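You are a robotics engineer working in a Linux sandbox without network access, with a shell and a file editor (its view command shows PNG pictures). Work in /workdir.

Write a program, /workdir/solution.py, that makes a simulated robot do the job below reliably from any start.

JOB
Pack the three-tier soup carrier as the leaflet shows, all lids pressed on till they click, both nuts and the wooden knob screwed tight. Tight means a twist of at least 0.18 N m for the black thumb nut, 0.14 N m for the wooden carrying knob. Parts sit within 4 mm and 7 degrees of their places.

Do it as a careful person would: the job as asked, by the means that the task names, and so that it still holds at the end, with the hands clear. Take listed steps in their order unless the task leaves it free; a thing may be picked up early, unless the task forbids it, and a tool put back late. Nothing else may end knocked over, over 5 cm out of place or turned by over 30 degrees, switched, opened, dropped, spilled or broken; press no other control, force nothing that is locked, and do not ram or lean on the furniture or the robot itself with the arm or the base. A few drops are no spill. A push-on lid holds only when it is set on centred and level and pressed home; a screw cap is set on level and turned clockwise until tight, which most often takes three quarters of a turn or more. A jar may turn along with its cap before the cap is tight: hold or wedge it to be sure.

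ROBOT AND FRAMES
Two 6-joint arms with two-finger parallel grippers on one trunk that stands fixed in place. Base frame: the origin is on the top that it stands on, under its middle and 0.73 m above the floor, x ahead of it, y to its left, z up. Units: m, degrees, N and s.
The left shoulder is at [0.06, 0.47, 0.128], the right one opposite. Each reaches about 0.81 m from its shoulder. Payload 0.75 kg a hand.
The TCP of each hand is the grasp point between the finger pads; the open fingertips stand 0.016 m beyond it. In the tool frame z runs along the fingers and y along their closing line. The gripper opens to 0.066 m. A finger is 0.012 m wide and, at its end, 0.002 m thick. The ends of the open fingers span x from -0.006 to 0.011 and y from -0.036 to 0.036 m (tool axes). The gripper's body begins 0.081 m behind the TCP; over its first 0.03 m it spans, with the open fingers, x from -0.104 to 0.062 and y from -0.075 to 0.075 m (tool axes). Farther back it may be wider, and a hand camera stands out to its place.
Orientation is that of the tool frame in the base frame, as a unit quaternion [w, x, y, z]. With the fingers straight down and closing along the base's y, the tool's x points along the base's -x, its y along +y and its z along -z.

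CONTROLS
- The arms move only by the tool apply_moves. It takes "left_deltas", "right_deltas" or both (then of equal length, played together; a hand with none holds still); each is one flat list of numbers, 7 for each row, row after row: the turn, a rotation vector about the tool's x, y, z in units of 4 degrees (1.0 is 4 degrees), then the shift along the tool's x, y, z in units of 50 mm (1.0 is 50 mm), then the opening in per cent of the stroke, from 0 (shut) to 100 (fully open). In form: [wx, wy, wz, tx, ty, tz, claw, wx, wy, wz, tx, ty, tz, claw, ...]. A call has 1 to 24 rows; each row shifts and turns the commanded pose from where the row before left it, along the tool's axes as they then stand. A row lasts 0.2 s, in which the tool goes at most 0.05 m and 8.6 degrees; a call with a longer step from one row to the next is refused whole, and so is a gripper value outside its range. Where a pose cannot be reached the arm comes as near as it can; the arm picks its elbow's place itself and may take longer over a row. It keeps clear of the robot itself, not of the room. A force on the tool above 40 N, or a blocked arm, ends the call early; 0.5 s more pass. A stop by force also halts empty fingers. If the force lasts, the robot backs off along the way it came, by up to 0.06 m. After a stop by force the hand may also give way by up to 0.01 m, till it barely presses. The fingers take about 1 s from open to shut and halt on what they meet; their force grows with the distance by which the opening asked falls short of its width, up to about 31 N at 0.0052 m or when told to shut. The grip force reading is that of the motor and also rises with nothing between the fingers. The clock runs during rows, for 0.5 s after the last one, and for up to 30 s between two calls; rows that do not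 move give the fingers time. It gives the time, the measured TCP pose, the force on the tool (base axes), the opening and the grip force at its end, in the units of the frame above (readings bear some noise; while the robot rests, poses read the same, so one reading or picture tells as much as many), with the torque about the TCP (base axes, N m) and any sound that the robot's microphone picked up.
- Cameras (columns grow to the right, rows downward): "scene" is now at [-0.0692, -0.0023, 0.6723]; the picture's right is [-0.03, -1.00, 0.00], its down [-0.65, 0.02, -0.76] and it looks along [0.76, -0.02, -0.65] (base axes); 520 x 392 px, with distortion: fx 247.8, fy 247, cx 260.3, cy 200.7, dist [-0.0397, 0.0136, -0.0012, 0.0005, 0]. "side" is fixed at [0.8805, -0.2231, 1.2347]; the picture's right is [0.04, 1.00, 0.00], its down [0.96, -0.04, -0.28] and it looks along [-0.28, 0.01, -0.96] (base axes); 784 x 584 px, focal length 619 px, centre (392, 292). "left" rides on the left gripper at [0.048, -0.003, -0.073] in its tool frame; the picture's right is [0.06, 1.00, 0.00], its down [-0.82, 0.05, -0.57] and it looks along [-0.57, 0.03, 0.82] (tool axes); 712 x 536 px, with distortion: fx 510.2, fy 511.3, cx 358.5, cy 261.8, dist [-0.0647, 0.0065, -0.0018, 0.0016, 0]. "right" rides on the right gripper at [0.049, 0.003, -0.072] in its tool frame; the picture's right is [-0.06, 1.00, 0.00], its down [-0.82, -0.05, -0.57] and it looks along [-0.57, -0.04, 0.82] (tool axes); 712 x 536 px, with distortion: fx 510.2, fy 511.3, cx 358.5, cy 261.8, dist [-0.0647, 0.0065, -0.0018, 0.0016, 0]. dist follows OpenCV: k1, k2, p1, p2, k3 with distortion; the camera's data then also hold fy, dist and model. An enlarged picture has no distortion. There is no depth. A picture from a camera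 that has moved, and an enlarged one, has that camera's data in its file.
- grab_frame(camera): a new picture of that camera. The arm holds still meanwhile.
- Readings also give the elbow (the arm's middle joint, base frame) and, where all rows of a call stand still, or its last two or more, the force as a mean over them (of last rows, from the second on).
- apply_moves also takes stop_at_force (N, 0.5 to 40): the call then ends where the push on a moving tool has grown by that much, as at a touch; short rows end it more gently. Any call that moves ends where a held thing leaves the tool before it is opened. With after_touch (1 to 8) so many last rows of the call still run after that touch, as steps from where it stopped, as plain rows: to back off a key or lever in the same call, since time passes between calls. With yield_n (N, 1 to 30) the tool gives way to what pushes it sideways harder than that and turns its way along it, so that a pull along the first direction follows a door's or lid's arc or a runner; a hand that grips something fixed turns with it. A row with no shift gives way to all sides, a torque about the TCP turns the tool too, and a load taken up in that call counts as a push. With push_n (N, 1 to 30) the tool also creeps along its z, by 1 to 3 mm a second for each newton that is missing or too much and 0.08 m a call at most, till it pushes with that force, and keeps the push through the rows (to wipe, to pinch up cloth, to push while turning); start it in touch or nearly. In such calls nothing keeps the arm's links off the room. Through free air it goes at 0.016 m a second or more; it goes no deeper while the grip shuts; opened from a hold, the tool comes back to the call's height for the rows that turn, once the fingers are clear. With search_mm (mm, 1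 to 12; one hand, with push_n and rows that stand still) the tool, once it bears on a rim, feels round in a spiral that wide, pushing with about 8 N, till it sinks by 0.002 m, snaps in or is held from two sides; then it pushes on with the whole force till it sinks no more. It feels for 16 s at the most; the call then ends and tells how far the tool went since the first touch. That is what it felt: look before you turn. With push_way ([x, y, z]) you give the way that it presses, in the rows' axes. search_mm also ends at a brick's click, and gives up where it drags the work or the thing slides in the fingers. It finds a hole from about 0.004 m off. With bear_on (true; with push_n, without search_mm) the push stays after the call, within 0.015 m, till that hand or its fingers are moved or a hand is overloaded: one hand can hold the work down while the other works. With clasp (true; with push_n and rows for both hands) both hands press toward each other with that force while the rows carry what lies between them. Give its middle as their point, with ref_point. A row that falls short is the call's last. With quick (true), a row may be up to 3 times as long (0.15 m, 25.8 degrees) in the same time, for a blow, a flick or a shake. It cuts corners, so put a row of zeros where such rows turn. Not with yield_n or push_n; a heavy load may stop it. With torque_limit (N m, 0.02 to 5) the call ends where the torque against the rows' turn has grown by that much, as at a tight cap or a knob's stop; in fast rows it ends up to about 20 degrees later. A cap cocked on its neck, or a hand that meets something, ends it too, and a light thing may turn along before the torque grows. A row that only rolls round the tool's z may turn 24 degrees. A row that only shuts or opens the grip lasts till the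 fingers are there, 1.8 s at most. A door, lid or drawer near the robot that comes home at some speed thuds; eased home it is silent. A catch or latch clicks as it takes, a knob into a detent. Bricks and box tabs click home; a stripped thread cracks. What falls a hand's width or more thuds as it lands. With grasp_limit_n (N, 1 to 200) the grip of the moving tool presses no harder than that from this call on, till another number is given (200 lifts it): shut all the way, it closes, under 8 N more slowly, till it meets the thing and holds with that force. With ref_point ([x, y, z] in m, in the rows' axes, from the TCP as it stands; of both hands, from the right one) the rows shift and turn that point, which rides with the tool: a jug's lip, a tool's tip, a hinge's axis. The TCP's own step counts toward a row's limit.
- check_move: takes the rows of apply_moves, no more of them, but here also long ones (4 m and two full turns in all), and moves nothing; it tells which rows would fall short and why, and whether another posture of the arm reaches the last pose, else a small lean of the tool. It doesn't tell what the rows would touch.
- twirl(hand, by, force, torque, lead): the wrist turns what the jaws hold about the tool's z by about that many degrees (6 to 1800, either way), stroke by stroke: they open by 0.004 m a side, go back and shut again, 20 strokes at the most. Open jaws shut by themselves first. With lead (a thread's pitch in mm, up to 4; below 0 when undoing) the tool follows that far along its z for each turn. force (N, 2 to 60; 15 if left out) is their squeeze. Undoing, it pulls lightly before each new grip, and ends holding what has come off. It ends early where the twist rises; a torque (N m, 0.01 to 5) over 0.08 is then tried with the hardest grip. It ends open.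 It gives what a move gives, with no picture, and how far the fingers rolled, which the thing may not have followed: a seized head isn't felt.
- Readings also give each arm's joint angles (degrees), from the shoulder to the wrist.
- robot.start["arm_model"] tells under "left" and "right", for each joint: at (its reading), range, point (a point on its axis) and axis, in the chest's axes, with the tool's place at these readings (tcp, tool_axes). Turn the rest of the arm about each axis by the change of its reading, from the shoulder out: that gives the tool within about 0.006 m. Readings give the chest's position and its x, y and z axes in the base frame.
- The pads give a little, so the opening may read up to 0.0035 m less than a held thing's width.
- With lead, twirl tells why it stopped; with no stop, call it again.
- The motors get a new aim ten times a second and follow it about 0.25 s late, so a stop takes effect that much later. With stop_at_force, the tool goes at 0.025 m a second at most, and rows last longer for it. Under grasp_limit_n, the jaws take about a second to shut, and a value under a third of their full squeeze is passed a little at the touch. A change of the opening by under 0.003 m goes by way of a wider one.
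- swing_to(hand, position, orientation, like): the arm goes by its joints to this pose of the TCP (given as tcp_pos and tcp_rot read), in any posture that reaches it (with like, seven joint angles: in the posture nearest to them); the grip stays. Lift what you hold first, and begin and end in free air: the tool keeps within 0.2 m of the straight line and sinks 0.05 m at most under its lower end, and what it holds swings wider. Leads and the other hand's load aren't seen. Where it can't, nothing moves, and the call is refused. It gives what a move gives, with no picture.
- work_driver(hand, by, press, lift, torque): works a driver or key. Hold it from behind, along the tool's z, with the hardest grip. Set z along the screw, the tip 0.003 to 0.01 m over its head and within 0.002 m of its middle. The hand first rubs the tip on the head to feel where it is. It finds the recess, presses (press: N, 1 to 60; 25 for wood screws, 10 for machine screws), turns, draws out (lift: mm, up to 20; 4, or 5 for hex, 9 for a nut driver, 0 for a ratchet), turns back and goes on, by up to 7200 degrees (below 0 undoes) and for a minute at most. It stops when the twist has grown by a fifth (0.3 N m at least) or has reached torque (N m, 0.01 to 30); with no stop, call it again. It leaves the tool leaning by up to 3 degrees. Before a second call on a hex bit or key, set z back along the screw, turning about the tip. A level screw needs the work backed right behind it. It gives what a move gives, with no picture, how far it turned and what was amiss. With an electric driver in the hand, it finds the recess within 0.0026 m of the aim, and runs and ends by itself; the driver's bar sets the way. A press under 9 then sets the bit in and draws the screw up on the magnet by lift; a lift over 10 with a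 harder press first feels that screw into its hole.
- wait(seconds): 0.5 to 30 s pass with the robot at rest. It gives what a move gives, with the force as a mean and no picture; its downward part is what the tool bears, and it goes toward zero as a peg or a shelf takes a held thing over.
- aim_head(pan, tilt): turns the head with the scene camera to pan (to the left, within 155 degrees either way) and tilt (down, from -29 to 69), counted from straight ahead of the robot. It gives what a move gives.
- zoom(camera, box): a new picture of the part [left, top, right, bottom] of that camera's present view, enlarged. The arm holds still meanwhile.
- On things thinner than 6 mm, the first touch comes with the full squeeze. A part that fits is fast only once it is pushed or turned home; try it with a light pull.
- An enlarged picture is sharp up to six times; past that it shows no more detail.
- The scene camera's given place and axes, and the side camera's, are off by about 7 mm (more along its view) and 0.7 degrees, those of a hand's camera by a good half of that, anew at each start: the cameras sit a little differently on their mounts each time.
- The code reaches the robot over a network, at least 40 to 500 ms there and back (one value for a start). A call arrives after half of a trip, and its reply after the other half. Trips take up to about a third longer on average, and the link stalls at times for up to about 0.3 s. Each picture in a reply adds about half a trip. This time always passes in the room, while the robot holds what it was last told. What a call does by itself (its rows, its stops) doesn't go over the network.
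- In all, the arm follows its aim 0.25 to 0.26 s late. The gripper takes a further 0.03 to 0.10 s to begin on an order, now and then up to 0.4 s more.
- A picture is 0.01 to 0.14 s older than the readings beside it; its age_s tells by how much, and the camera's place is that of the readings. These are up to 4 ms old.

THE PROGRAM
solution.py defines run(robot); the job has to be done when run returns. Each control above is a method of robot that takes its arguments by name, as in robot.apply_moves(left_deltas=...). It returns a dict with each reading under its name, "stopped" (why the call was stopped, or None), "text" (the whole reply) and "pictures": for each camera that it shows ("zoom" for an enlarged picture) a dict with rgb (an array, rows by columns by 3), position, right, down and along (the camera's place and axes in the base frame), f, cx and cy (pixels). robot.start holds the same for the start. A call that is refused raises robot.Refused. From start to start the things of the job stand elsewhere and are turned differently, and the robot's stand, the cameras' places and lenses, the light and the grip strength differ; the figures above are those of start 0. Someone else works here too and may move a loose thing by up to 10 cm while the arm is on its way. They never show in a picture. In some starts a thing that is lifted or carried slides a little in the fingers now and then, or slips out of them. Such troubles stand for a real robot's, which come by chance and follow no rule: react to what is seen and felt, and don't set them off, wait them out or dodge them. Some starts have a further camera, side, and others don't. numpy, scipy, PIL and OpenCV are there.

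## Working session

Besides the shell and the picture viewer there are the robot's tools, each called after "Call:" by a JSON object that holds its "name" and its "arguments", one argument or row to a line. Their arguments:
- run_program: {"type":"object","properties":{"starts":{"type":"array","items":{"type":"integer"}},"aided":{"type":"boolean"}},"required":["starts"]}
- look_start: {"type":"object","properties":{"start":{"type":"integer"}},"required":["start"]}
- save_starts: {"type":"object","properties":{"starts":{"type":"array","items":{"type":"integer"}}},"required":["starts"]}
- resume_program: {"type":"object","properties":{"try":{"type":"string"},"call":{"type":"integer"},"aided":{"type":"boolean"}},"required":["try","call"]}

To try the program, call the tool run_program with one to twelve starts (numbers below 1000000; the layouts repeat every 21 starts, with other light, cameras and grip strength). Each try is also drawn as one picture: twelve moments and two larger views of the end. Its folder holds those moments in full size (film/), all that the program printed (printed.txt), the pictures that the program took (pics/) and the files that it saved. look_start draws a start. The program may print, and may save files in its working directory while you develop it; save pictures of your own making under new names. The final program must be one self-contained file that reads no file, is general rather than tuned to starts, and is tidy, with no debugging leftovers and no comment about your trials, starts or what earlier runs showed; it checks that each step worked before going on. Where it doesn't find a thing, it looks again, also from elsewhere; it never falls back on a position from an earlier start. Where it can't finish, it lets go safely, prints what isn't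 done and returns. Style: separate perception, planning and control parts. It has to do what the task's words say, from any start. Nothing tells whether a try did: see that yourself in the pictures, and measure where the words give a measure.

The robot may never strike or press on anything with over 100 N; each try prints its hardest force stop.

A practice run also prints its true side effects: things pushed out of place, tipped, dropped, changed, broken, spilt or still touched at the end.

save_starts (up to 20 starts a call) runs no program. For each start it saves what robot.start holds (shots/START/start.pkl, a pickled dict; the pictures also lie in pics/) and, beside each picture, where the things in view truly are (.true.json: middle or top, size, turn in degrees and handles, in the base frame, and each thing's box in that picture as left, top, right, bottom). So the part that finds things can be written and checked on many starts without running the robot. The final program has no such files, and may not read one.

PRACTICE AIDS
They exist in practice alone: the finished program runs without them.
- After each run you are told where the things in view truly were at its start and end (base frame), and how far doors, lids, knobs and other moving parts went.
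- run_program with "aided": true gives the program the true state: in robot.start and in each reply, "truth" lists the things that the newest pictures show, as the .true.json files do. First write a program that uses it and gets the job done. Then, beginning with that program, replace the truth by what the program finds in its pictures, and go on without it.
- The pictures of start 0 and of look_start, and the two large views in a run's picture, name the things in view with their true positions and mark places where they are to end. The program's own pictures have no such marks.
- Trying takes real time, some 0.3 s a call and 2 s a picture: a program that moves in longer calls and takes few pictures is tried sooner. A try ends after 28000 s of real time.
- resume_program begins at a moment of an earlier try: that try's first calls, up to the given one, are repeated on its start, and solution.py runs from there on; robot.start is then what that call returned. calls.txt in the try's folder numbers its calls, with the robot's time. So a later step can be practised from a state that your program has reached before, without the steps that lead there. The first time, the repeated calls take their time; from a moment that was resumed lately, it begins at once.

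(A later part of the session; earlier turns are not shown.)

```bash
cd /workdir && cat src/a_geometry.py src/b_kinematics.py
```

```text
"""Packs the three-tier soup carrier.

The file has five parts: geometry, perception, planning, control and the job.
Lengths are in metres and angles in radians; shapes are drawn in millimetres.
A pose is a 4 x 4 matrix, and a small change of one is (shift, turn) in base axes.
"""
import itertools

import cv2
import numpy as np
from scipy.sparse.csgraph import dijkstra
from scipy.spatial import ConvexHull, cKDTree
from scipy.spatial.transform import Rotation

MM = 0.001
DEG = np.pi / 180
UP = np.array([0.0, 0.0, 1.0])
SIDES = ("left", "right")


# =============================================================================
# Geometry: poses and solids
# =============================================================================

def norm(v):
    return np.sqrt(np.einsum("...i,...i", v, v))


def unit(v):
    return v / np.maximum(norm(v), 1e-12)[..., None]


def wrap(angle, period=2 * np.pi):
    return (angle + period / 2) % period - period / 2


def skew(v):
    return np.array([[0, -v[2], v[1]], [v[2], 0, -v[0]], [-v[1], v[0], 0]])


def rot_x(a):
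    c, s = np.cos(a), np.sin(a)
    return np.array([[1, 0, 0], [0, c, -s], [0, s, c]])


def rot_y(a):
    c, s = np.cos(a), np.sin(a)
    return np.array([[c, 0, s], [0, 1, 0], [-s, 0, c]])


def rot_z(a):
    c, s = np.cos(a), np.sin(a)
    return np.array([[c, -s, 0], [s, c, 0], [0, 0, 1]])


def rotation(vector):
    return cv2.Rodrigues(np.asarray(vector, float))[0]


def rotation_vector(matrix):
    return Rotation.from_matrix(matrix).as_rotvec()


def shortest_turn(a, b):
    """The rotation that takes one direction to another."""
    axis = skew(a) @ b
    return rotation(unit(axis) * np.arctan2(norm(axis), a @ b))


def make_pose(position=(0, 0, 0), axes=None):
    pose = np.eye(4)
    pose[:3, 3] = position
    if axes is not None:
        pose[:3, :3] = axes
    return pose


def inverse(pose):
    return make_pose(-pose[:3, :3].T @ pose[:3, 3], pose[:3, :3].T)


def apply(pose, points):
    return np.asarray(points, float) @ pose[:3, :3].T + pose[:3, 3]


def shifted(pose, shift):
    return make_pose(pose[:3, 3] + shift, pose[:3, :3])


def changed(pose, change):
    return make_pose(pose[:3, 3] + change[:3], rotation(change[3:]) @ pose[:3, :3])


def difference(pose, origin):
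    """The change that takes origin to pose."""
    return np.r_[pose[:3, 3] - origin[:3, 3], rotation_vector(pose[:3, :3] @ origin[:3, :3].T)]


def lever(arm):
    """Maps a change of one pose to that of another, fixed to it at the end of arm."""
    matrix = np.eye(6)
    matrix[:3, 3:] = -skew(arm)
    return matrix


def yaw_of(pose):
    return np.arctan2(pose[1, 0], pose[0, 0])


def tilt_of(pose):
    return np.arccos(np.clip(pose[2, 2], -1, 1))


def along_line(a, b, step):
    count = max(int(norm(b - a) / step), 1)
    return a + (np.arange(count)[:, None] + 0.5) / count * (b - a)


def grid(low, high, step):
    """The middles of the cells, no larger than step, that fill a box."""
    counts = np.ceil((np.array(high) - low) / step)
    return np.array(list(itertools.product(*(a + (np.arange(n) + 0.5) / n * (b - a) for a, b, n in zip(low, high, counts)))))


class Lathe:
    """A solid of revolution about z; its (radius, height) profile runs anticlockwise."""

    def __init__(self, profile, at=(0, 0)):
        self.profile = np.array(profile, float) * MM
        self.at = np.array([*at, 0.0]) * MM
        self.spans = np.roll(self.profile, -1, 0) - self.profile
        self.normals = unit(self.spans[:, ::-1] * [1, -1])
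        radius, heights = self.profile[:, 0].max(), self.profile[:, 1]
        self.low = self.at + [-radius, -radius, heights.min()]
        self.high = self.at + [radius, radius, heights.max()]

    def edges(self, eye, step):
        """Yields points and tangents of the outlines and creases seen from eye."""
        eye = eye - self.at
        reach, bearing = np.hypot(eye[0], eye[1]), np.arctan2(eye[1], eye[0])
        for i, (r, z) in enumerate(self.profile):
            before, after = self.normals[i - 1], self.normals[i]
            if r > 0:
                a = np.linspace(0, 2 * np.pi, max(int(2 * np.pi * r / step), 12), endpoint=False)
                out = reach * np.cos(a - bearing) - r
                seen = [n[0] * out + n[1] * (eye[2] - z) > 0 for n in (before, after)]
                convex = before[0] * after[1] > before[1] * after[0]
                a = a[(seen[0] ^ seen[1]) & convex | seen[0] & seen[1] & (before @ after < 0.75)]
                c, s = np.cos(a), np.sin(a)
                yield np.c_[r * c, r * s, z + 0 * a] + self.at, np.c_[-s, c, 0 * a]
            if after[0] > 0.01:
                grazing = (r - after[1] * (eye[2] - z) / after[0]) / max(reach, 1e-9)
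                if abs(grazing) < 1:
                    for a in bearing + np.arccos(grazing) * np.array([1, -1]):
                        plane = np.array([[np.cos(a), np.sin(a), 0], UP])
                        start, span = self.profile[i] @ plane + self.at, self.spans[i] @ plane
                        points = along_line(start, start + span, step)
                        yield points, np.tile(unit(span), (len(points), 1))

    def surface(self, fine, coarse):
        """Points on the surface: finely spaced on its edges, coarsely between them."""
        stations = [(*(start + span * share), coarse if share else fine) for start, span in zip(self.profile, self.spans)
                    for share in np.linspace(0, 1, int(norm(span) / coarse) + 1, endpoint=False)]
        return np.vstack([ring(r / MM, z / MM, max(int(2 * np.pi * r / step), 5)) for r, z, step in stations]) + self.at

    def hides(self, eye, points):
        """Tells for each point whether its line to the eye cuts the solid."""
        p, d = (points - self.at)[:, None], (eye - points)[:, None]
        (r, z), (dr, dz) = self.profile.T, self.spans.T
        flat = np.abs(dz) < 1e-9
        slope = dr / np.where(flat, 1, dz)
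        r0, r1 = r + slope * (p[..., 2] - z), slope * d[..., 2]
        dd, pd, pp = (np.sum(u[..., :2] * v[..., :2], -1) for u, v in ((d, d), (p, d), (p, p)))
        a, b, c = dd - r1 * r1, pd - r0 * r1, pp - r0 * r0
        with np.errstate(invalid="ignore", divide="ignore"):
            t = (z - p[..., 2]) / d[..., 2]
            share = (np.sqrt(pp + t * (2 * pd + t * dd)) - r) / dr
            cut = flat & (t > 0) & (t < 1) & (share >= 0) & (share <= 1)
            root = np.sqrt(b * b - a * c)
            for t in ((-b - root) / a, (-b + root) / a):
                share = (p[..., 2] + t * d[..., 2] - z) / dz
                cut |= ~flat & (t > 0) & (t < 1) & (share >= 0) & (share <= 1)
        return cut.any(1)

    def distance(self, points):
        """Signed distance of each point from the surface."""
        p = points - self.at
        p = np.c_[norm(p[:, :2]), p[:, 2]][:, None] - self.profile
        share = np.clip(np.sum(p * self.spans, -1) / np.sum(self.spans ** 2, -1), 0, 1)
        gaps = norm(p - share[..., None] * self.spans)
        on_axis = self.profile[:, 0] + np.abs(self.spans[:, 0]) == 0
        share = p[..., 1] / (self.spans[:, 1] + 1e-15)
        crossings = (share >= 0) & (share < 1) & (share * self.spans[:, 0] > p[..., 0])
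        return gaps[:, ~on_axis].min(1) * (1 - 2 * (crossings.sum(1) % 2))


class Hull:
    """The convex solid around some corners."""

    def __init__(self, corners):
        self.corners = np.array(corners, float) * MM
        self.low, self.high = self.corners.min(0), self.corners.max(0)
        hull = ConvexHull(self.corners)
        self.planes = np.unique(hull.equations.round(7), axis=0)
        ends, faces = [], []
        for i, (triangle, neighbours) in enumerate(zip(hull.simplices, hull.neighbors)):
            for k, j in enumerate(neighbours):
                if i < j and hull.equations[i, :3] @ hull.equations[j, :3] < 0.99999:
                    ends.append(self.corners[np.delete(triangle, k)])
                    faces.append(hull.equations[[i, j]])
        self.ends, self.faces = np.array(ends), np.array(faces)
        self.sharp = np.sum(self.faces[:, 0, :3] * self.faces[:, 1, :3], 1) < 0.75

    def edges(self, eye, step):
        seen = (self.faces @ np.r_[eye, 1] > 0).sum(1)
        for a, b in self.ends[(seen == 1) | (seen == 2) & self.sharp]:
            points = along_line(a, b, step)
            yield points, np.tile(unit(b - a), (len(points), 1))

    def surface(self, fine, coarse):
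        cells = grid(self.low, self.high, coarse)
        heights = cells @ self.planes[:, :3].T + self.planes[:, 3]
        faces = cells - heights.max(1)[:, None] * self.planes[heights.argmax(1), :3]
        faces = faces[(np.abs(heights.max(1)) < 0.7 * coarse) & (self.distance(faces) < 1e-6)]
        return np.vstack([self.corners, faces, *(along_line(a, b, fine) for a, b in self.ends)])

    def hides(self, eye, points, margin=0.0):
        start = points @ self.planes[:, :3].T + self.planes[:, 3] - margin
        rate = (eye - points) @ self.planes[:, :3].T + 1e-15
        t = -start / rate
        return np.where(rate < 0, t, 0).max(1, initial=0) < np.where(rate > 0, t, 1).min(1, initial=1)

    def distance(self, points):
        return (points @ self.planes[:, :3].T + self.planes[:, 3]).max(1)


class Balls:
    """Equal balls around some centres, given in metres."""

    def __init__(self, centres, radius):
        self.centres, self.radius = centres, radius
        self.low, self.high = centres.min(0) - radius, centres.max(0) + radius

    def hides(self, eye, points, margin=0.0):
        ahead = unit(points - eye) @ (self.centres - eye).T
        aside = norm(self.centres - eye) ** 2 - ahead ** 2
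        between = (ahead > self.radius) & (ahead < norm(points - eye)[:, None])
        return (between & (aside < (self.radius + margin) ** 2)).any(1)

    def distance(self, points):
        return norm(points[:, None] - self.centres).min(1) - self.radius


def ring(radius, height, count=12):
    a = (np.arange(count) + 0.5) * 2 * np.pi / count
    return np.c_[radius * np.cos(a), radius * np.sin(a), height + 0 * a] * MM


def box(xs, ys, zs):
    return Hull(list(itertools.product(xs, ys, zs)))


def tube(inner, outer, bottom, top, at=(0, 0)):
    return Lathe([(inner, bottom), (outer, bottom), (outer, top), (inner, top)], at)


class Shape:
    """A union of solids."""

    def __init__(self, *solids):
        self.solids = solids
        self.low = np.min([s.low for s in solids], 0)
        self.high = np.max([s.high for s in solids], 0)
        self.middle = (self.low + self.high) / 2
        self.radius = norm(self.high - self.low) / 2

    def edges(self, pose, eye, step):
        pieces = [e for s in self.solids for e in s.edges(apply(inverse(pose), eye), step)]
        points, tangents = (np.vstack(column) for column in zip(*pieces))
        return apply(pose, points), tangents @ pose[:3, :3].T

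    def surface(self, fine, coarse):
        """Points on the solids, at most one in each cube of the fine size."""
        points = np.vstack([solid.surface(fine, coarse) for solid in self.solids])
        return points[np.unique(np.rint(points / fine * 1.5), axis=0, return_index=True)[1]]

    def hides(self, pose, eye, points, **margin):
        back = inverse(pose)
        eye, points = apply(back, eye), apply(back, points)
        rays = unit(points - eye)
        hidden = np.zeros(len(points), bool)

        def near(thing):
            middle = (thing.low + thing.high) / 2 - eye
            size = norm(thing.high - thing.low) / 2 + 2 * sum(margin.values())
            return (middle @ middle - (rays @ middle) ** 2 < size ** 2) & ~hidden

        if near(self).any():
            for solid in self.solids:
                test = near(solid)
                if test.any():
                    hidden[test] = solid.hides(eye, points[test] - 0.6 * MM * rays[test], **margin)
        return hidden

    def distance(self, points, limit):
        """The least distance of the points from the shape, or limit if they are farther off."""
        points = points[np.all((points > self.low - limit) & (points < self.high + limit), 1)]
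        least = limit
        for solid in self.solids if len(points) else ():
            near = points[np.all((points > solid.low - limit) & (points < solid.high + limit), 1)]
            if len(near):
                least = min(least, solid.distance(near).min())
        return least
from a_geometry import *

# -----------------------------------------------------------------------------
# The arms and the hands
# -----------------------------------------------------------------------------

UPPER_ARM = np.array([0.05955, 0.0, 0.3])
FOREARM = 0.3
WRIST_TO_TCP = 0.19974
TOOL_AXES = rot_y(np.pi / 2)
JOINT_LOW = np.array([-120, -95, 27, -150, -95, -172]) * DEG
JOINT_HIGH = np.array([120, 68, 168, 150, 121, 172]) * DEG
LINK_RADIUS = 0.04
CAMERA_IN_TOOL = np.array([0.048, 0.0, -0.073])
CAMERA_PITCH = 35 * DEG
FULL_OPENING = 0.0659
TIP = np.array([0.004, 0.0, 0.0155])

# Sections through a finger: its z, its span in x, and its span in y from the tip's inner face.
FINGER_SECTIONS = ((15.5, (-1.2, 9.2), (0, 1.8)), (-33, (-19, 18.5), (4.5, 23.5)),
                   (-42, (-24, 28), (5.5, 26)), (-55, (-29, 29), (7, 27)), (-81, (-22, 22), (7, 27)))


def finger_shape(sign):
    corners = [[(x, sign * y, z) for x in xs for y in ys] for z, xs, ys in FINGER_SECTIONS]
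    return Shape(Hull(np.vstack(corners[:2])), Hull(np.vstack(corners[1:])))


def slab(outline, half_width):
    return Hull([(x, y, z) for x, z in outline for y in (-half_width, half_width)])


FINGERS = {sign: finger_shape(sign) for sign in (1, -1)}
PALM = Shape(
    Hull([(x * sx, y * sy, z) for x, y, z in ((22, 75, -81), (22, 75, -112), (24, 25, -81), (33, 25, -122))
          for sx in (1, -1) for sy in (1, -1)]),
    slab([(40, -79), (53, -70), (62, -83), (49, -92)], 12),
    slab([(-101.5, -95.7), (-63.5, -113.5), (-73, -134), (-111, -116.5)], 22),
    slab([(-25, -112), (-66, -120), (-73, -140), (-25, -150)], 16),
    box((-32, 32), (-30, 30), (-175, -120)))


def hand_solids(tool, opening):
    """The shapes of a hand, each with its pose."""
    return [(shape, tool @ make_pose([0, sign * opening / 2, 0])) for sign, shape in FINGERS.items()] + [(PALM, tool)]


class Chain:
    """The nominal kinematics of one arm, with the same joint signs on both sides."""

    def __init__(self, shoulder):
        self.shoulder = np.array(shoulder, float)

    def links(self, q):
        """The tool's pose, and a point on and the direction of each joint's axis."""
        waist = rot_z(q[0])
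        upper = waist @ rot_y(q[1])
        fore = upper @ rot_y(q[2] - np.pi / 2)
        rolled = fore @ rot_x(q[3])
        hand = rolled @ rot_y(q[4])
        elbow = self.shoulder + upper @ UPPER_ARM
        wrist = elbow + fore[:, 0] * FOREARM
        tool = make_pose(wrist + hand[:, 0] * WRIST_TO_TCP, hand @ rot_x(q[5]) @ TOOL_AXES)
        points = np.array([self.shoulder, self.shoulder, elbow, wrist, wrist, wrist])
        axes = np.array([UP, waist[:, 1], waist[:, 1], fore[:, 0], rolled[:, 1], hand[:, 0]])
        return tool, points, axes

    def tool(self, q):
        return self.links(q)[0]

    def bones(self, q):
        """Points along the upper arm and the forearm."""
        _, shoulder, elbow, wrist, _, _ = self.links(q)[1]
        return np.vstack([np.linspace(shoulder, elbow, 7, endpoint=False), np.linspace(elbow, wrist, 9)])

    def jacobian(self, q):
        tool, points, axes = self.links(q)
        return np.vstack([np.cross(axes, tool[:3, 3] - points).T, axes.T])

    def weight_torques(self, q, load=None):
        """The torque of gravity on each joint; load is (mass, place in the tool frame)."""
        tool, points, axes = self.links(q)
        masses = [(0.8, 0.3 * points[1] + 0.7 * points[2], 2), (0.85, 0.4 * points[2] + 0.6 * points[3], 3),
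                  (0.95, apply(tool, [-0.012, 0, -0.13]), 6)]
        if load is not None:
            masses.append((load[0], apply(tool, load[1]), 6))
        torques = np.zeros(6)
        for mass, place, count in masses:
            arms = place - points[:count]
            torques[:count] += 9.81 * mass * (arms[:, 0] * axes[:count, 1] - arms[:, 1] * axes[:count, 0])
        return torques

    def joints(self, tool):
        """The elbow-up joint angles for a tool pose, or None if it is out of reach."""
        hand = tool[:3, :3] @ TOOL_AXES.T
        wrist = tool[:3, 3] - hand[:, 0] * WRIST_TO_TCP - self.shoulder
        span, upper = norm(wrist), norm(UPPER_ARM)
        if not 0.05 < span < upper + FOREARM:
            return None
        crook = np.arctan2(UPPER_ARM[0], UPPER_ARM[2])
        waist = np.arctan2(wrist[1], wrist[0])
        lift = np.arccos((upper ** 2 + span ** 2 - FOREARM ** 2) / (2 * upper * span))
        shoulder = np.arctan2(norm(wrist[:2]), wrist[2]) - lift - crook
        elbow = np.arccos((span ** 2 - upper ** 2 - FOREARM ** 2) / (2 * upper * FOREARM)) + crook
        rest = (rot_z(waist) @ rot_y(shoulder + elbow - np.pi / 2)).T @ hand
        return np.array([waist, shoulder, elbow, np.arctan2(rest[1, 0], -rest[2, 0]),
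                         np.arccos(np.clip(rest[0, 0], -1, 1)), np.arctan2(rest[0, 1], rest[0, 2])])
```

```bash
cd /workdir && cat src/c_parts.py
```

```text
from b_kinematics import *

# -----------------------------------------------------------------------------
# The kinds of things on the table, each drawn with its foot at the origin
# -----------------------------------------------------------------------------

ROD_X = 74
SOCKET_Y = -73.9
BOARD_TOP = 0.009
BOARD_HALF = np.array([0.165, 0.165])


class Kind:
    """What things of one kind have in common.

    paints: colours, each with points of the surface that show it.
    period: the turn after which the thing looks the same; 0 if it is round.
    foot: the radius of the face that it stands on, if that is round.
    match: how well pictures must match for such a thing to count as found.
    """

    def __init__(self, name, count, solids, paints, period=0.0, foot=0.0, mass=0.02, match=0.42):
        self.name, self.count, self.period, self.foot = name, count, period, foot * MM
        self.mass, self.match = mass, match
        self.shape = Shape(*solids)
        self.paints = {colour: np.vstack(points) for colour, points in paints.items()}
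        self.radius = self.shape.high[:2].max()
        self.height = self.shape.high[2]
        self.surface = self.shape.surface(self.shape.radius / 8, self.shape.radius / 6)
        self.skin = self.shape.surface(max(2.5 * MM, self.shape.radius / 45), 12 * MM)
        self.bulk = Shape(tube(0, foot + 3, -5, self.height / MM)) if foot else self.shape

    def stances(self, toppled=False):
        """The axes with which such a thing may stand, or else lie."""
        if toppled:
            turns = np.arange(0, 2 * np.pi, 0.009 / self.shape.radius)
            return [rot_z(turn) @ rot_x(np.pi / 2) for turn in turns] + [rot_x(np.pi)]
        return [rot_z(turn) for turn in ([0] if self.foot else np.arange(0, self.period, 0.009 / self.radius))]


def tin(name, colour, fittings, mass, **paints):
    body = Lathe([(0, 0), (56, 0), (56.3, 4.4), (60, 4.4), (60, 50.1), (57.5, 50.1), (57.5, 6), (0, 6)])
    ears = [solid for x in (1, -1) for solid in (tube(7.4, 10.1, 37, 41.4, (x * ROD_X, 0)),
                                                 box((x * 59.5, x * 65), (-4, 4), (37, 41.4)))]
    paints = {colour: [ring(60, 16), ring(60, 30)], "grey": [ring(57.5, 44)], **paints}
    return Kind(name, 1, [body, *ears, *fittings], paints, np.pi, 56, mass, match=0.3)


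def strip(start, end):
    return np.linspace(start, end, 8) * MM


FRAME = Kind("frame", 1, [
    Lathe([(0, 0), (85, 0), (85.8, 1), (85.8, 7), (85, 8), (0, 8)]),
    *(Lathe([(0, 8), (5.2, 8), (5.2, 170), (2.7, 170), (2.7, 187), (0, 187)], (x, 0)) for x in (ROD_X, -ROD_X)),
    box((-10, 10), (SOCKET_Y - 5.5, SOCKET_Y + 5.5), (8, 42)),
    box((-7.2, 7.2), (SOCKET_Y - 2.8, SOCKET_Y + 2.8), (41.9, 42.01))],
    {"steel": [ring(30, 8), ring(60, 8)]}, 2 * np.pi, 85, 1.4)
BLUE_TIN = tin("blue tin", "blue", [box((-57.6, 57.6), (-1.1, 1.1), (5, 24.4)),
                                    box((-1.1, 1.1), (-57.6, 57.6), (5, 24.4))], 0.15)
GREEN_TIN = tin("green tin", "green", [*(tube(22.5, 25, 5, 10.1, (x, 0)) for x in (28, -28)),
                                       *(tube(11, 13.5, 5, 16, (0, y)) for y in (39, -39))], 0.15)
RED_TIN = tin("red tin", "red", [tube(0, 57.6, 7, 31)], 0.3, yellow=[ring(20, 31), ring(42, 31)])
STEEL_LID = Kind("steel lid", 1, [
    Lathe([(0, 0), (56, 0), (56, 5.2), (60.2, 5.2), (60.2, 7), (13.8, 7), (13.8, 24), (0, 24)])],
    {"steel": [ring(35, 7), ring(52, 7)], "black": [ring(13.8, 16), ring(7, 24)]}, foot=56, mass=0.1)
YOKE = Kind("yoke", 1, [
    box((-88, 88), (-12, 12), (0, 4.2)), tube(0, 2.7, 4.2, 17),
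    *(tube(0, 4, 4.1, 4.21, (x, 0)) for x in (ROD_X, -ROD_X))],
    {"steel": [strip((-62, y, 4.2), (62, y, 4.2)) for y in (-6, 6)]}, np.pi, mass=0.08, match=0.48)
SPOON = Kind("spoon", 1, [
    box((-5.9, 5.9), (-1.5, 1.5), (0, 104)),
    Hull([(r * x * 16, y, 125 + r * z * 22.3) for x, z, _ in ring(1000, 0, 24)
          for r, y in ((1, 0), (0.7, 2.2), (0.7, -2.2))])],
    {"grey": [strip((0, y, 115), (0, y, 138)) for y in (-2.2, 2.2)]}, np.pi, match=0.55)
POT_LID = Kind("pot lid", 2, [Lathe([(0, 0), (24.3, 0), (24.4, 13.3), (23.2, 15.1), (0, 15.1)])],
               {"orange": [ring(10, 15.1), ring(19, 15.1), ring(24.4, 8)]}, foot=24.3)
POT = Kind("pot", 2, [Lathe([(0, 0), (21, 0), (21, 29.1), (17.9, 29.1), (17.9, 20.5), (0, 20.5)])],
           {"white": [ring(21, 23), ring(19.5, 29.1)], "chutney": [ring(9, 20.5)]}, foot=21, mass=0.04)
ROLL = Kind("roll", 4, [Lathe([(0, 0), (14.6, 0), (18.5, 4.3), (19.4, 13), (17.2, 21), (12.4, 27), (0, 30)])],
            {"crust": [ring(17.2, 21), ring(12.4, 27), ring(5, 29)]}, foot=16, match=0.48)
KNOB = Kind("knob", 1, [Lathe([(0, 0), (13, 0), (17.8, 12), (18.8, 23.6), (16, 31), (9, 33.8), (0, 33.8)])],
            {"brown": [ring(18.2, 16), ring(17.4, 27.5), ring(8, 33.8)]}, foot=13)
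PHIAL = Kind("phial", 2, [Lathe([(0, 0), (9, 0), (9, 26.7), (9.6, 26.7), (9.6, 37), (9, 37.7), (0, 37.7)])],
             {"yellow": [ring(9, 10), ring(9, 20)], "black": [ring(9.6, 32), ring(5, 37.7)]}, foot=9, match=0.35)
NUT = Kind("nut", 2, [Lathe([(3, 0), (13.3, 0), (14.1, 1), (14.1, 13.2), (13.2, 14.4), (3, 14.4)])],
           {"black": [ring(14.1, 7), ring(10, 14.4)]}, foot=13.5)
PART_KINDS = (FRAME, BLUE_TIN, GREEN_TIN, RED_TIN, STEEL_LID, YOKE, SPOON, POT_LID, POT, ROLL, KNOB, PHIAL, NUT)

BOARD = Kind("board", 2, [box((-165, 165), (-165, 165), (0, 9))],
             {"wood": [strip((-150, y, 9), (150, y, 9)) for y in (-150, -75, 0, 75, 150)]}, np.pi, match=0.25)
LEAFLET = Kind("leaflet", 1, [
    slab([(0, 3), (-3.5, 1), (-147, 262), (-150.5, 260)], 210), box((-190, 0), (-210, 210), (0, 3)),
    *(Hull([(x, y + side, z) for x, z in ((-5, 3), (-180, 3), (-127, 220)) for side in (-1.5, 1.5)])
      for y in (-125, 125))],
    {"grey": [strip((x, -200, 3), (x, 200, 3)) for x in (-30, -90)]}, 2 * np.pi, match=0.25)
HOLDER = Kind("spoon holder", 1, [box((-10, 10), (-5.5, 5.5), (0, 34))],
              {"brown": [strip((-7, y, 6), (7, y, 28)) for y in (-5.5, 5.5)]}, np.pi)
HELD_SPOON = Kind("spoon holder", 1, [*HOLDER.shape.solids, *SPOON.shape.solids],
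                  {colour: [points] for kind in (HOLDER, SPOON) for colour, points in kind.paints.items()},
                  np.pi, match=0.3)
```

```bash
cd /workdir && cat src/d_vision.py
```

```text
from c_parts import *

# =============================================================================
# Perception: pictures
# =============================================================================

# Ranges of hue (degrees), saturation and brightness, the last as a share of the table's.
COLOURS = {
    "blue": ((195, 250), (0.12, 1), (0.1, 1)), "green": ((58, 120), (0.35, 1), (0.1, 0.8)),
    "red": ((0, 22), (0.45, 1), (0.3, 1)), "orange": ((16, 29), (0.4, 1), (0.9, 3)),
    "crust": ((33, 41), (0.45, 0.7), (0.7, 1.4)), "yellow": ((41, 62), (0.45, 1), (0.35, 1.3)),
    "chutney": ((75, 150), (0.1, 1), (0.3, 1.3)), "brown": ((15, 31), (0.3, 0.85), (0.15, 0.7)),
    "wood": ((26, 36), (0.35, 0.6), (0.65, 1.3)), "black": (None, (0, 0.3), (0, 0.55)),
    "grey": (None, (0, 0.35), (0, 0.8)), "steel": (None, (0, 0.13), (0.4, 9)), "white": (None, (0, 0.25), (0.6, 9))}
TABLE_TINT = np.array([1.0, 0.955, 0.84])
OPPONENT_COLOURS = np.array([[0.33, 0.34, 0.33], [0.8, -0.8, 0], [0.35, 0.35, -0.7]], np.float32)
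DIRECTIONS = 12
FINEST_GRAIN = 0.3 * MM
HAND_MARGIN = 0.8 * MM
GOOD_FIT = 0.5
SCATTER = np.vstack([np.zeros(6), 1.3 * np.random.default_rng(0).normal(size=(19, 6))])


class Pinhole:
    """A picture without distortion: rgb, f, centre and the camera's pose."""

    @property
    def eye(self):
        return self.pose[:3, 3]

    @property
    def size(self):
        return np.array(self.rgb.shape[1::-1])

    def depth(self, points):
        return (points - self.eye) @ self.pose[:3, 2]

    def project(self, points):
        return (points - self.eye) @ self.pose[:3, :2] * self.f / np.maximum(self.depth(points), MM)[..., None] + self.centre

    def shows(self, points, border=2):
        pixels = self.project(points)
        return np.all((pixels > border) & (pixels < self.size - 1 - border), -1) & (self.depth(points) > 0.02)

    def ray(self, pixel):
        return self.pose[:3, :3] @ np.r_[(pixel - self.centre) / self.f, 1]

    def at_height(self, pixel, height):
        ray = self.ray(pixel)
        return self.eye + ray * (height - self.eye[2]) / min(ray[2], -0.01)

    def bounds(self, points, border):
        """The corners of the part of the picture that holds the points."""
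        pixels = self.project(points)
        return [np.clip(corner, 0, self.size).astype(int) for corner in (pixels.min(0) - border, pixels.max(0) + border)]


class View(Pinhole):
    """A picture, with the arms' joints and openings at its time."""

    def __init__(self, picture, camera, postures):
        self.camera, self.postures = camera, postures
        self.f, self.centre = picture["f"], np.array([picture["cx"], picture["cy"]]) - 0.5
        self.rgb = np.asarray(picture["rgb"], np.uint8)
        if np.any(picture.get("dist", 0)):
            lens, plain = (np.array([[self.f, 0, self.centre[0]], [0, fy, self.centre[1]], [0, 0, 1]])
                           for fy in (picture.get("fy", self.f), self.f))
            maps = cv2.initUndistortRectifyMap(lens, np.array(picture["dist"]), None, plain, self.size, cv2.CV_32FC1)
            self.rgb = cv2.remap(self.rgb, *maps, cv2.INTER_CUBIC, borderMode=cv2.BORDER_REPLICATE)
        self.read_pose = self.pose = read_camera_pose(picture)
        self.robot, self.scaled = [], {}

    def whole(self, scale):
        """The whole picture as a patch of about that scale."""
        steps = min(round(2 * np.log2(scale)), 0)
        if steps not in self.scaled:
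            self.scaled[steps] = Patch(self, np.zeros(2, int), self.size, 2 ** (steps / 2))
        self.scaled[steps].pose = self.pose
        return self.scaled[steps]

    def visible(self, points, things):
        """Tells which points are in the picture and hidden neither by things nor by the robot."""
        seen = self.shows(points)
        for solids, margin in ((things, {}), (self.robot, {"margin": HAND_MARGIN})):
            for shape, pose in solids:
                if seen.any():
                    seen[seen] = ~shape.hides(pose, self.eye, points[seen], **margin)
        return seen


def read_camera_pose(picture):
    u, _, v = np.linalg.svd(np.c_[picture["right"], picture["down"], picture["along"]])
    return make_pose(picture["position"], u @ v)


def table_colour(views, spots):
    """The table's colour as one camera shows it, from the paler half of its lit spots."""
    pixels = np.vstack([view.rgb[tuple(view.project(spots[view.shows(spots)]).astype(int).T[::-1])]
                        for view in views]).astype(float)
    pixels = pixels[pixels.max(1) > 0.6 * np.percentile(pixels.max(1), 80)]
    saturation = 1 - pixels.min(1) / pixels.max(1)
    return np.median(pixels[saturation < np.median(saturation)], 0)


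def edge_weight(gx, gy, normal):
    """How clearly colour gradients show an edge with that normal, from 0 to 1."""
    nx, ny = normal[..., :1], normal[..., 1:]
    strength = np.maximum(norm(gx * nx + gy * ny) - 1.5 * norm(gy * nx - gx * ny) - 0.5, 0)
    return strength / (strength + 2.5)


class Patch(Pinhole):
    """A part of a view, scaled down, in which edges and colours are sought."""

    def __init__(self, view, low, high, scale):
        self.view, self.pose = view, view.pose
        self.rgb = cv2.resize(view.rgb[low[1]:high[1], low[0]:high[0]].astype(np.float32), None,
                              fx=scale, fy=scale, interpolation=cv2.INTER_AREA)
        self.f, self.centre = view.f * scale, (view.centre - low + 0.5) * scale - 0.5
        smooth = cv2.transform(cv2.GaussianBlur(self.rgb, (0, 0), 0.8), OPPONENT_COLOURS)
        self.gradients = [cv2.Sobel(smooth, -1, dx, 1 - dx, scale=1 / 8) for dx in (1, 0)]
        self.maps = {}

    def visible(self, points, things):
        """Tells which points the patch shows past the things; with None for things, all count as shown."""
        return np.ones(len(points), bool) if things is None else self.view.visible(points, things) & self.shows(points)

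    def outline(self, shape, pose, things, spacing):
        """The visible edge points of a shape, their pixels, their normals there, and their share of all."""
        points, tangents = shape.edges(pose, self.eye, spacing * norm(apply(pose, shape.middle) - self.eye) / self.f)
        own = ~shape.hides(pose, self.eye, points)
        seen = self.visible(points[own], things)
        points, tangents = points[own][seen], tangents[own][seen]
        pixels = self.project(points)
        normals = unit(self.project(points + 1e-4 * tangents) - pixels)[:, ::-1] * [1, -1]
        return points, pixels, normals, len(points) / max(len(seen), 1)

    def peaks(self, pixels, normals, reach):
        """The offsets and weights of the clearest edges along each normal."""
        steps = np.arange(-reach - 0.5, reach + 0.6, 0.5)
        places = (pixels[:, None] + steps[:, None] * normals[:, None]).astype(np.float32)
        gx, gy = (cv2.remap(g, places, None, cv2.INTER_CUBIC) for g in self.gradients)
        slope = norm(gx * normals[:, None, :1] + gy * normals[:, None, 1:])
        before, here, after = slope[:, :-2], slope[:, 1:-1], slope[:, 2:]
        weights = edge_weight(gx, gy, normals[:, None])[:, 1:-1] * ((here > before) & (here >= after))
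        offsets = steps[1:-1] + 0.25 * (before - after) / np.minimum(before + after - 2 * here, -1e-6)
        best = np.argsort(-weights, 1)[:, :4]
        return np.take_along_axis(offsets, best, 1), np.take_along_axis(weights, best, 1)

    def map(self, key):
        """How well each pixel shows a colour (by name) or an edge (by the number of its direction)."""
        if key not in self.maps:
            if key in COLOURS:
                balanced = self.rgb * (TABLE_TINT / self.view.camera.table_colour).astype(np.float32)
                channels = cv2.split(cv2.cvtColor(cv2.GaussianBlur(balanced, (0, 0), 0.8), cv2.COLOR_RGB2HSV))
                excess = 0
                for channel, limits, slack in zip(channels, COLOURS[key], (5, 0.1, 0.12)):
                    if limits:
                        off = np.abs(wrap(channel - np.mean(limits), 360)) - np.ptp(limits) / 2
                        excess = excess + (np.maximum(off, 0) / slack) ** 2
                self.maps[key] = np.exp(-excess)
            else:
                normal = rot_z(key * np.pi / DIRECTIONS)[:2, 0].astype(np.float32)
                self.maps[key] = cv2.GaussianBlur(edge_weight(*self.gradients, normal), (0, 0), 1)
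        return self.maps[key]

    def sweep(self, keys, pixels, reach):
        """The sum of the maps at the pixels, for each shift of them within reach."""
        total = np.zeros((2 * reach + 1, 2 * reach + 1), np.float32)
        for key, (x, y) in zip(keys, np.rint(pixels).astype(int) - reach):
            piece = self.map(key)[max(y, 0):max(y + len(total), 0), max(x, 0):max(x + len(total), 0)]
            top, left = max(-y, 0), max(-x, 0)
            total[top:top + piece.shape[0], left:left + piece.shape[1]] += piece
        return total

    def sweep_edges(self, pixels, normals, reach):
        keys = np.rint(np.arctan2(normals[:, 1], normals[:, 0]) * DIRECTIONS / np.pi).astype(int) % DIRECTIONS
        return self.sweep(keys, pixels, reach) / max(len(pixels), 1)

    def sweep_colours(self, kind, pose, things, reach):
        """How well the colours of a thing agree with the picture, for each shift within reach."""
        agreement = np.ones((2 * reach + 1, 2 * reach + 1))
        for colour, points in kind.paints.items():
            points = apply(pose, points)
            points = points[~kind.shape.hides(pose, self.eye, points) & self.visible(points, things)]
            agreement *= (self.sweep([colour] * len(points), self.project(points), reach) + 0.5) / (len(points) + 1)
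        return agreement ** (1 / max(len(kind.paints), 1))


def in_the_way(view, things, middle, radius):
    """Those of the things that may hide something of a ball."""
    way, span = unit(middle - view.eye), norm(middle - view.eye)
    offsets = [apply(pose, shape.middle) - view.eye for shape, pose in things]
    return [thing for thing, offset in zip(things, offsets)
            if norm(offset - way * np.clip(offset @ way, 0, span)) < thing[0].radius + radius]


def patch_around(view, kind, pose, border, grain):
    """The patch that shows a thing with a border, at about grain a pixel; None if it is out of view."""
    points = apply(pose, kind.surface[::3])
    points = points[view.shows(points)]
    if len(points) < 8:
        return None
    pixel = np.median(view.depth(points)) / view.f
    scale = min(pixel / grain, 1.0)
    return Patch(view, *view.bounds(points, border / pixel + 10 / scale), scale)


def top_shift(scores):
    """The best score of a sweep and its shift."""
    row, column = np.unravel_index(scores.argmax(), scores.shape)
    return scores[row, column], np.array([column, row]) - len(scores) // 2


def rough_shift(view, kind, pose, prior, things):
    """The likeliest change of a pose that puts the thing's outline on edges of the view, and its covariance."""
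    middle = apply(pose, kind.shape.middle)
    across = (view.pose[:3, :2] - np.outer(view.pose[:3, 2], (view.project(middle) - view.centre) / view.f)).T
    across = across @ lever(middle - pose[:3, 3])[:3]
    spread = across @ prior @ across.T
    radius = 3.5 * np.sqrt(np.linalg.eigvalsh(spread)[1])
    patch = radius > 5 * MM and patch_around(view, kind, pose, radius, max(radius / 25, kind.shape.radius / 70))
    if not patch:
        return np.zeros(6), prior
    pixel = max(patch.depth(middle), 0.05) / patch.f
    reach = int(radius / pixel) + 1
    _, pixels, normals, _ = patch.outline(kind.shape, pose, things, 4)
    shifts = np.stack(np.meshgrid(*[np.arange(-reach, reach + 1) * pixel] * 2), -1)
    penalty = 0.006 * np.sum(shifts @ np.linalg.inv(spread) * shifts, -1)
    shift = top_shift(patch.sweep_edges(pixels, normals, reach) - penalty)[1] * pixel
    gain = prior @ across.T @ np.linalg.inv(spread + np.eye(2) * MM ** 2)
    return gain @ shift, prior - gain @ across @ prior


def descend(edges, stiffness, change, steps, widths):
    """From each first step, seeks the step that puts the outline on edges; returns the best one's results."""
    slopes, offsets, weights = edges
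    for width in widths:
        shares = weights * np.exp(-0.5 * ((offsets - (steps @ slopes.T)[..., None]) / width) ** 2)
        matched = np.sqrt(shares.max(2))
        shares /= (shares.sum(2, keepdims=True) + 0.15) * 2 * width
        information = slopes.T * shares.sum(2)[:, None] @ slopes
        pull = np.sum(shares * offsets, 2) @ slopes - stiffness @ change
        steps = np.linalg.solve(information + stiffness, pull[..., None])[..., 0]
    best = np.argmax(matched.sum(1) - np.sum((steps + change) @ stiffness * (steps + change), 1))
    return steps[best], information[best], matched[best].mean()


class Fit:
    """The pose near a given one at which a thing's edges best match some views.

    quality tells how much of the visible outline lies on edges, seen how much of it is visible.
    """

    def __init__(self, views, kind, pose, prior, things, finest=FINEST_GRAIN):
        self.quality = self.seen = self.surprise = 0.0
        middle = apply(pose, kind.shape.middle)
        self.kind, self.things = kind, {view: in_the_way(view, things, middle, kind.shape.radius + 0.02) for view in views}
        self.change, spread = rough_shift(views[0], kind, pose, prior, self.things[views[0]])
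        stiffness = np.linalg.inv(prior)
        scatter = SCATTER @ np.linalg.cholesky(spread).T
        doubt = np.sqrt(np.trace(spread[:3, :3]) / 3) + np.sqrt(np.trace(spread[3:5, 3:5]) / 4) * kind.shape.radius
        finest = max(finest, kind.shape.radius / 300)
        for grain, reach, spacing, steps, widths in (
                (max(min(doubt / 3, kind.shape.radius / 25, 1.2 * MM), finest), 9, 5, scatter, (3, 2.4, 1.9, 1.5, 1.2, 1, 1)),
                (finest, 4, 4, scatter[:1], (1.6, 1.2, 1.0, 0.85, 0.7, 0.7))):
            self.pose = changed(pose, self.change)
            self.patches = [patch for view in views if (patch := patch_around(view, kind, self.pose, 2 * MM, grain))]
            edges = self.measure(reach, spacing)
            if len(edges[0]) < 10:
                self.quality = self.seen = 0.0
                return
            step, self.information, self.quality = descend(edges, stiffness, self.change, steps, widths)
            self.change = self.change + step
        self.pose = changed(pose, self.change)
        self.surprise = np.sqrt(self.change @ stiffness @ self.change)

    @property
    def good(self):
        return self.quality > GOOD_FIT and self.seen > 0.15 and self.surprise < 5

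    def measure(self, reach, spacing):
        """For each outline point, how it moves across its edge with the pose, and the edges near it."""
        rows, self.seen = [(np.zeros((0, 6)), np.zeros((0, 4)), np.zeros((0, 4)))], 0.0
        for patch in self.patches:
            points, pixels, normals, share = patch.outline(self.kind.shape, self.pose, self.things[patch.view], spacing)
            if len(points):
                pull = np.c_[normals * patch.f, -np.sum(normals * (pixels - patch.centre), 1)]
                pull = pull @ patch.pose[:3, :3].T / patch.depth(points)[:, None]
                rows.append((np.c_[pull, np.cross(points - self.pose[:3, 3], pull)], *patch.peaks(pixels, normals, reach)))
                self.seen += share
        return [np.vstack(column) for column in zip(*rows)]

    def colour(self):
        """How well the thing's colours agree with the views at the fitted pose."""
        return np.mean([patch.sweep_colours(self.kind, self.pose, self.things[patch.view], 0)[0, 0]
                        for patch in self.patches] or [0.0])


def align(view, things):
    """The camera pose, turned by up to some degrees, at which the things best match the view."""
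    patch = view.whole(0.35)
    best = (0.0, view.pose)
    for roll in np.arange(-8, 8.1, 1.0) * DEG:
        patch.pose = view.pose @ make_pose(axes=rot_z(roll))
        pixels, normals = (np.vstack(column) for column in zip(
            *(patch.outline(shape, pose, [], 4)[1:3] for shape, pose in things)))
        if len(pixels) > 40:
            score, shift = top_shift(patch.sweep_edges(pixels, normals, int(0.2 * patch.f)))
            middle = pixels.mean(0)
            turn = np.cross(unit(patch.ray(middle + shift)), unit(patch.ray(middle)))
            best = max(best, (score, changed(patch.pose, np.r_[0, 0, 0, turn])), key=lambda pair: pair[0])
    return best


def best_turn(view, kind, pose):
    """The pose, turned about its own axis, at which a thing with a round body best matches the view."""
    patch = view.whole(view.depth(pose[:3, 3]) / view.f / (1.5 * MM))
    return max((pose @ make_pose(axes=rot_z(turn)) for turn in np.arange(0, kind.period, 5 * DEG)),
               key=lambda turned: patch.sweep_edges(*patch.outline(kind.shape, turned, None, 4)[1:3], 8).max())
```

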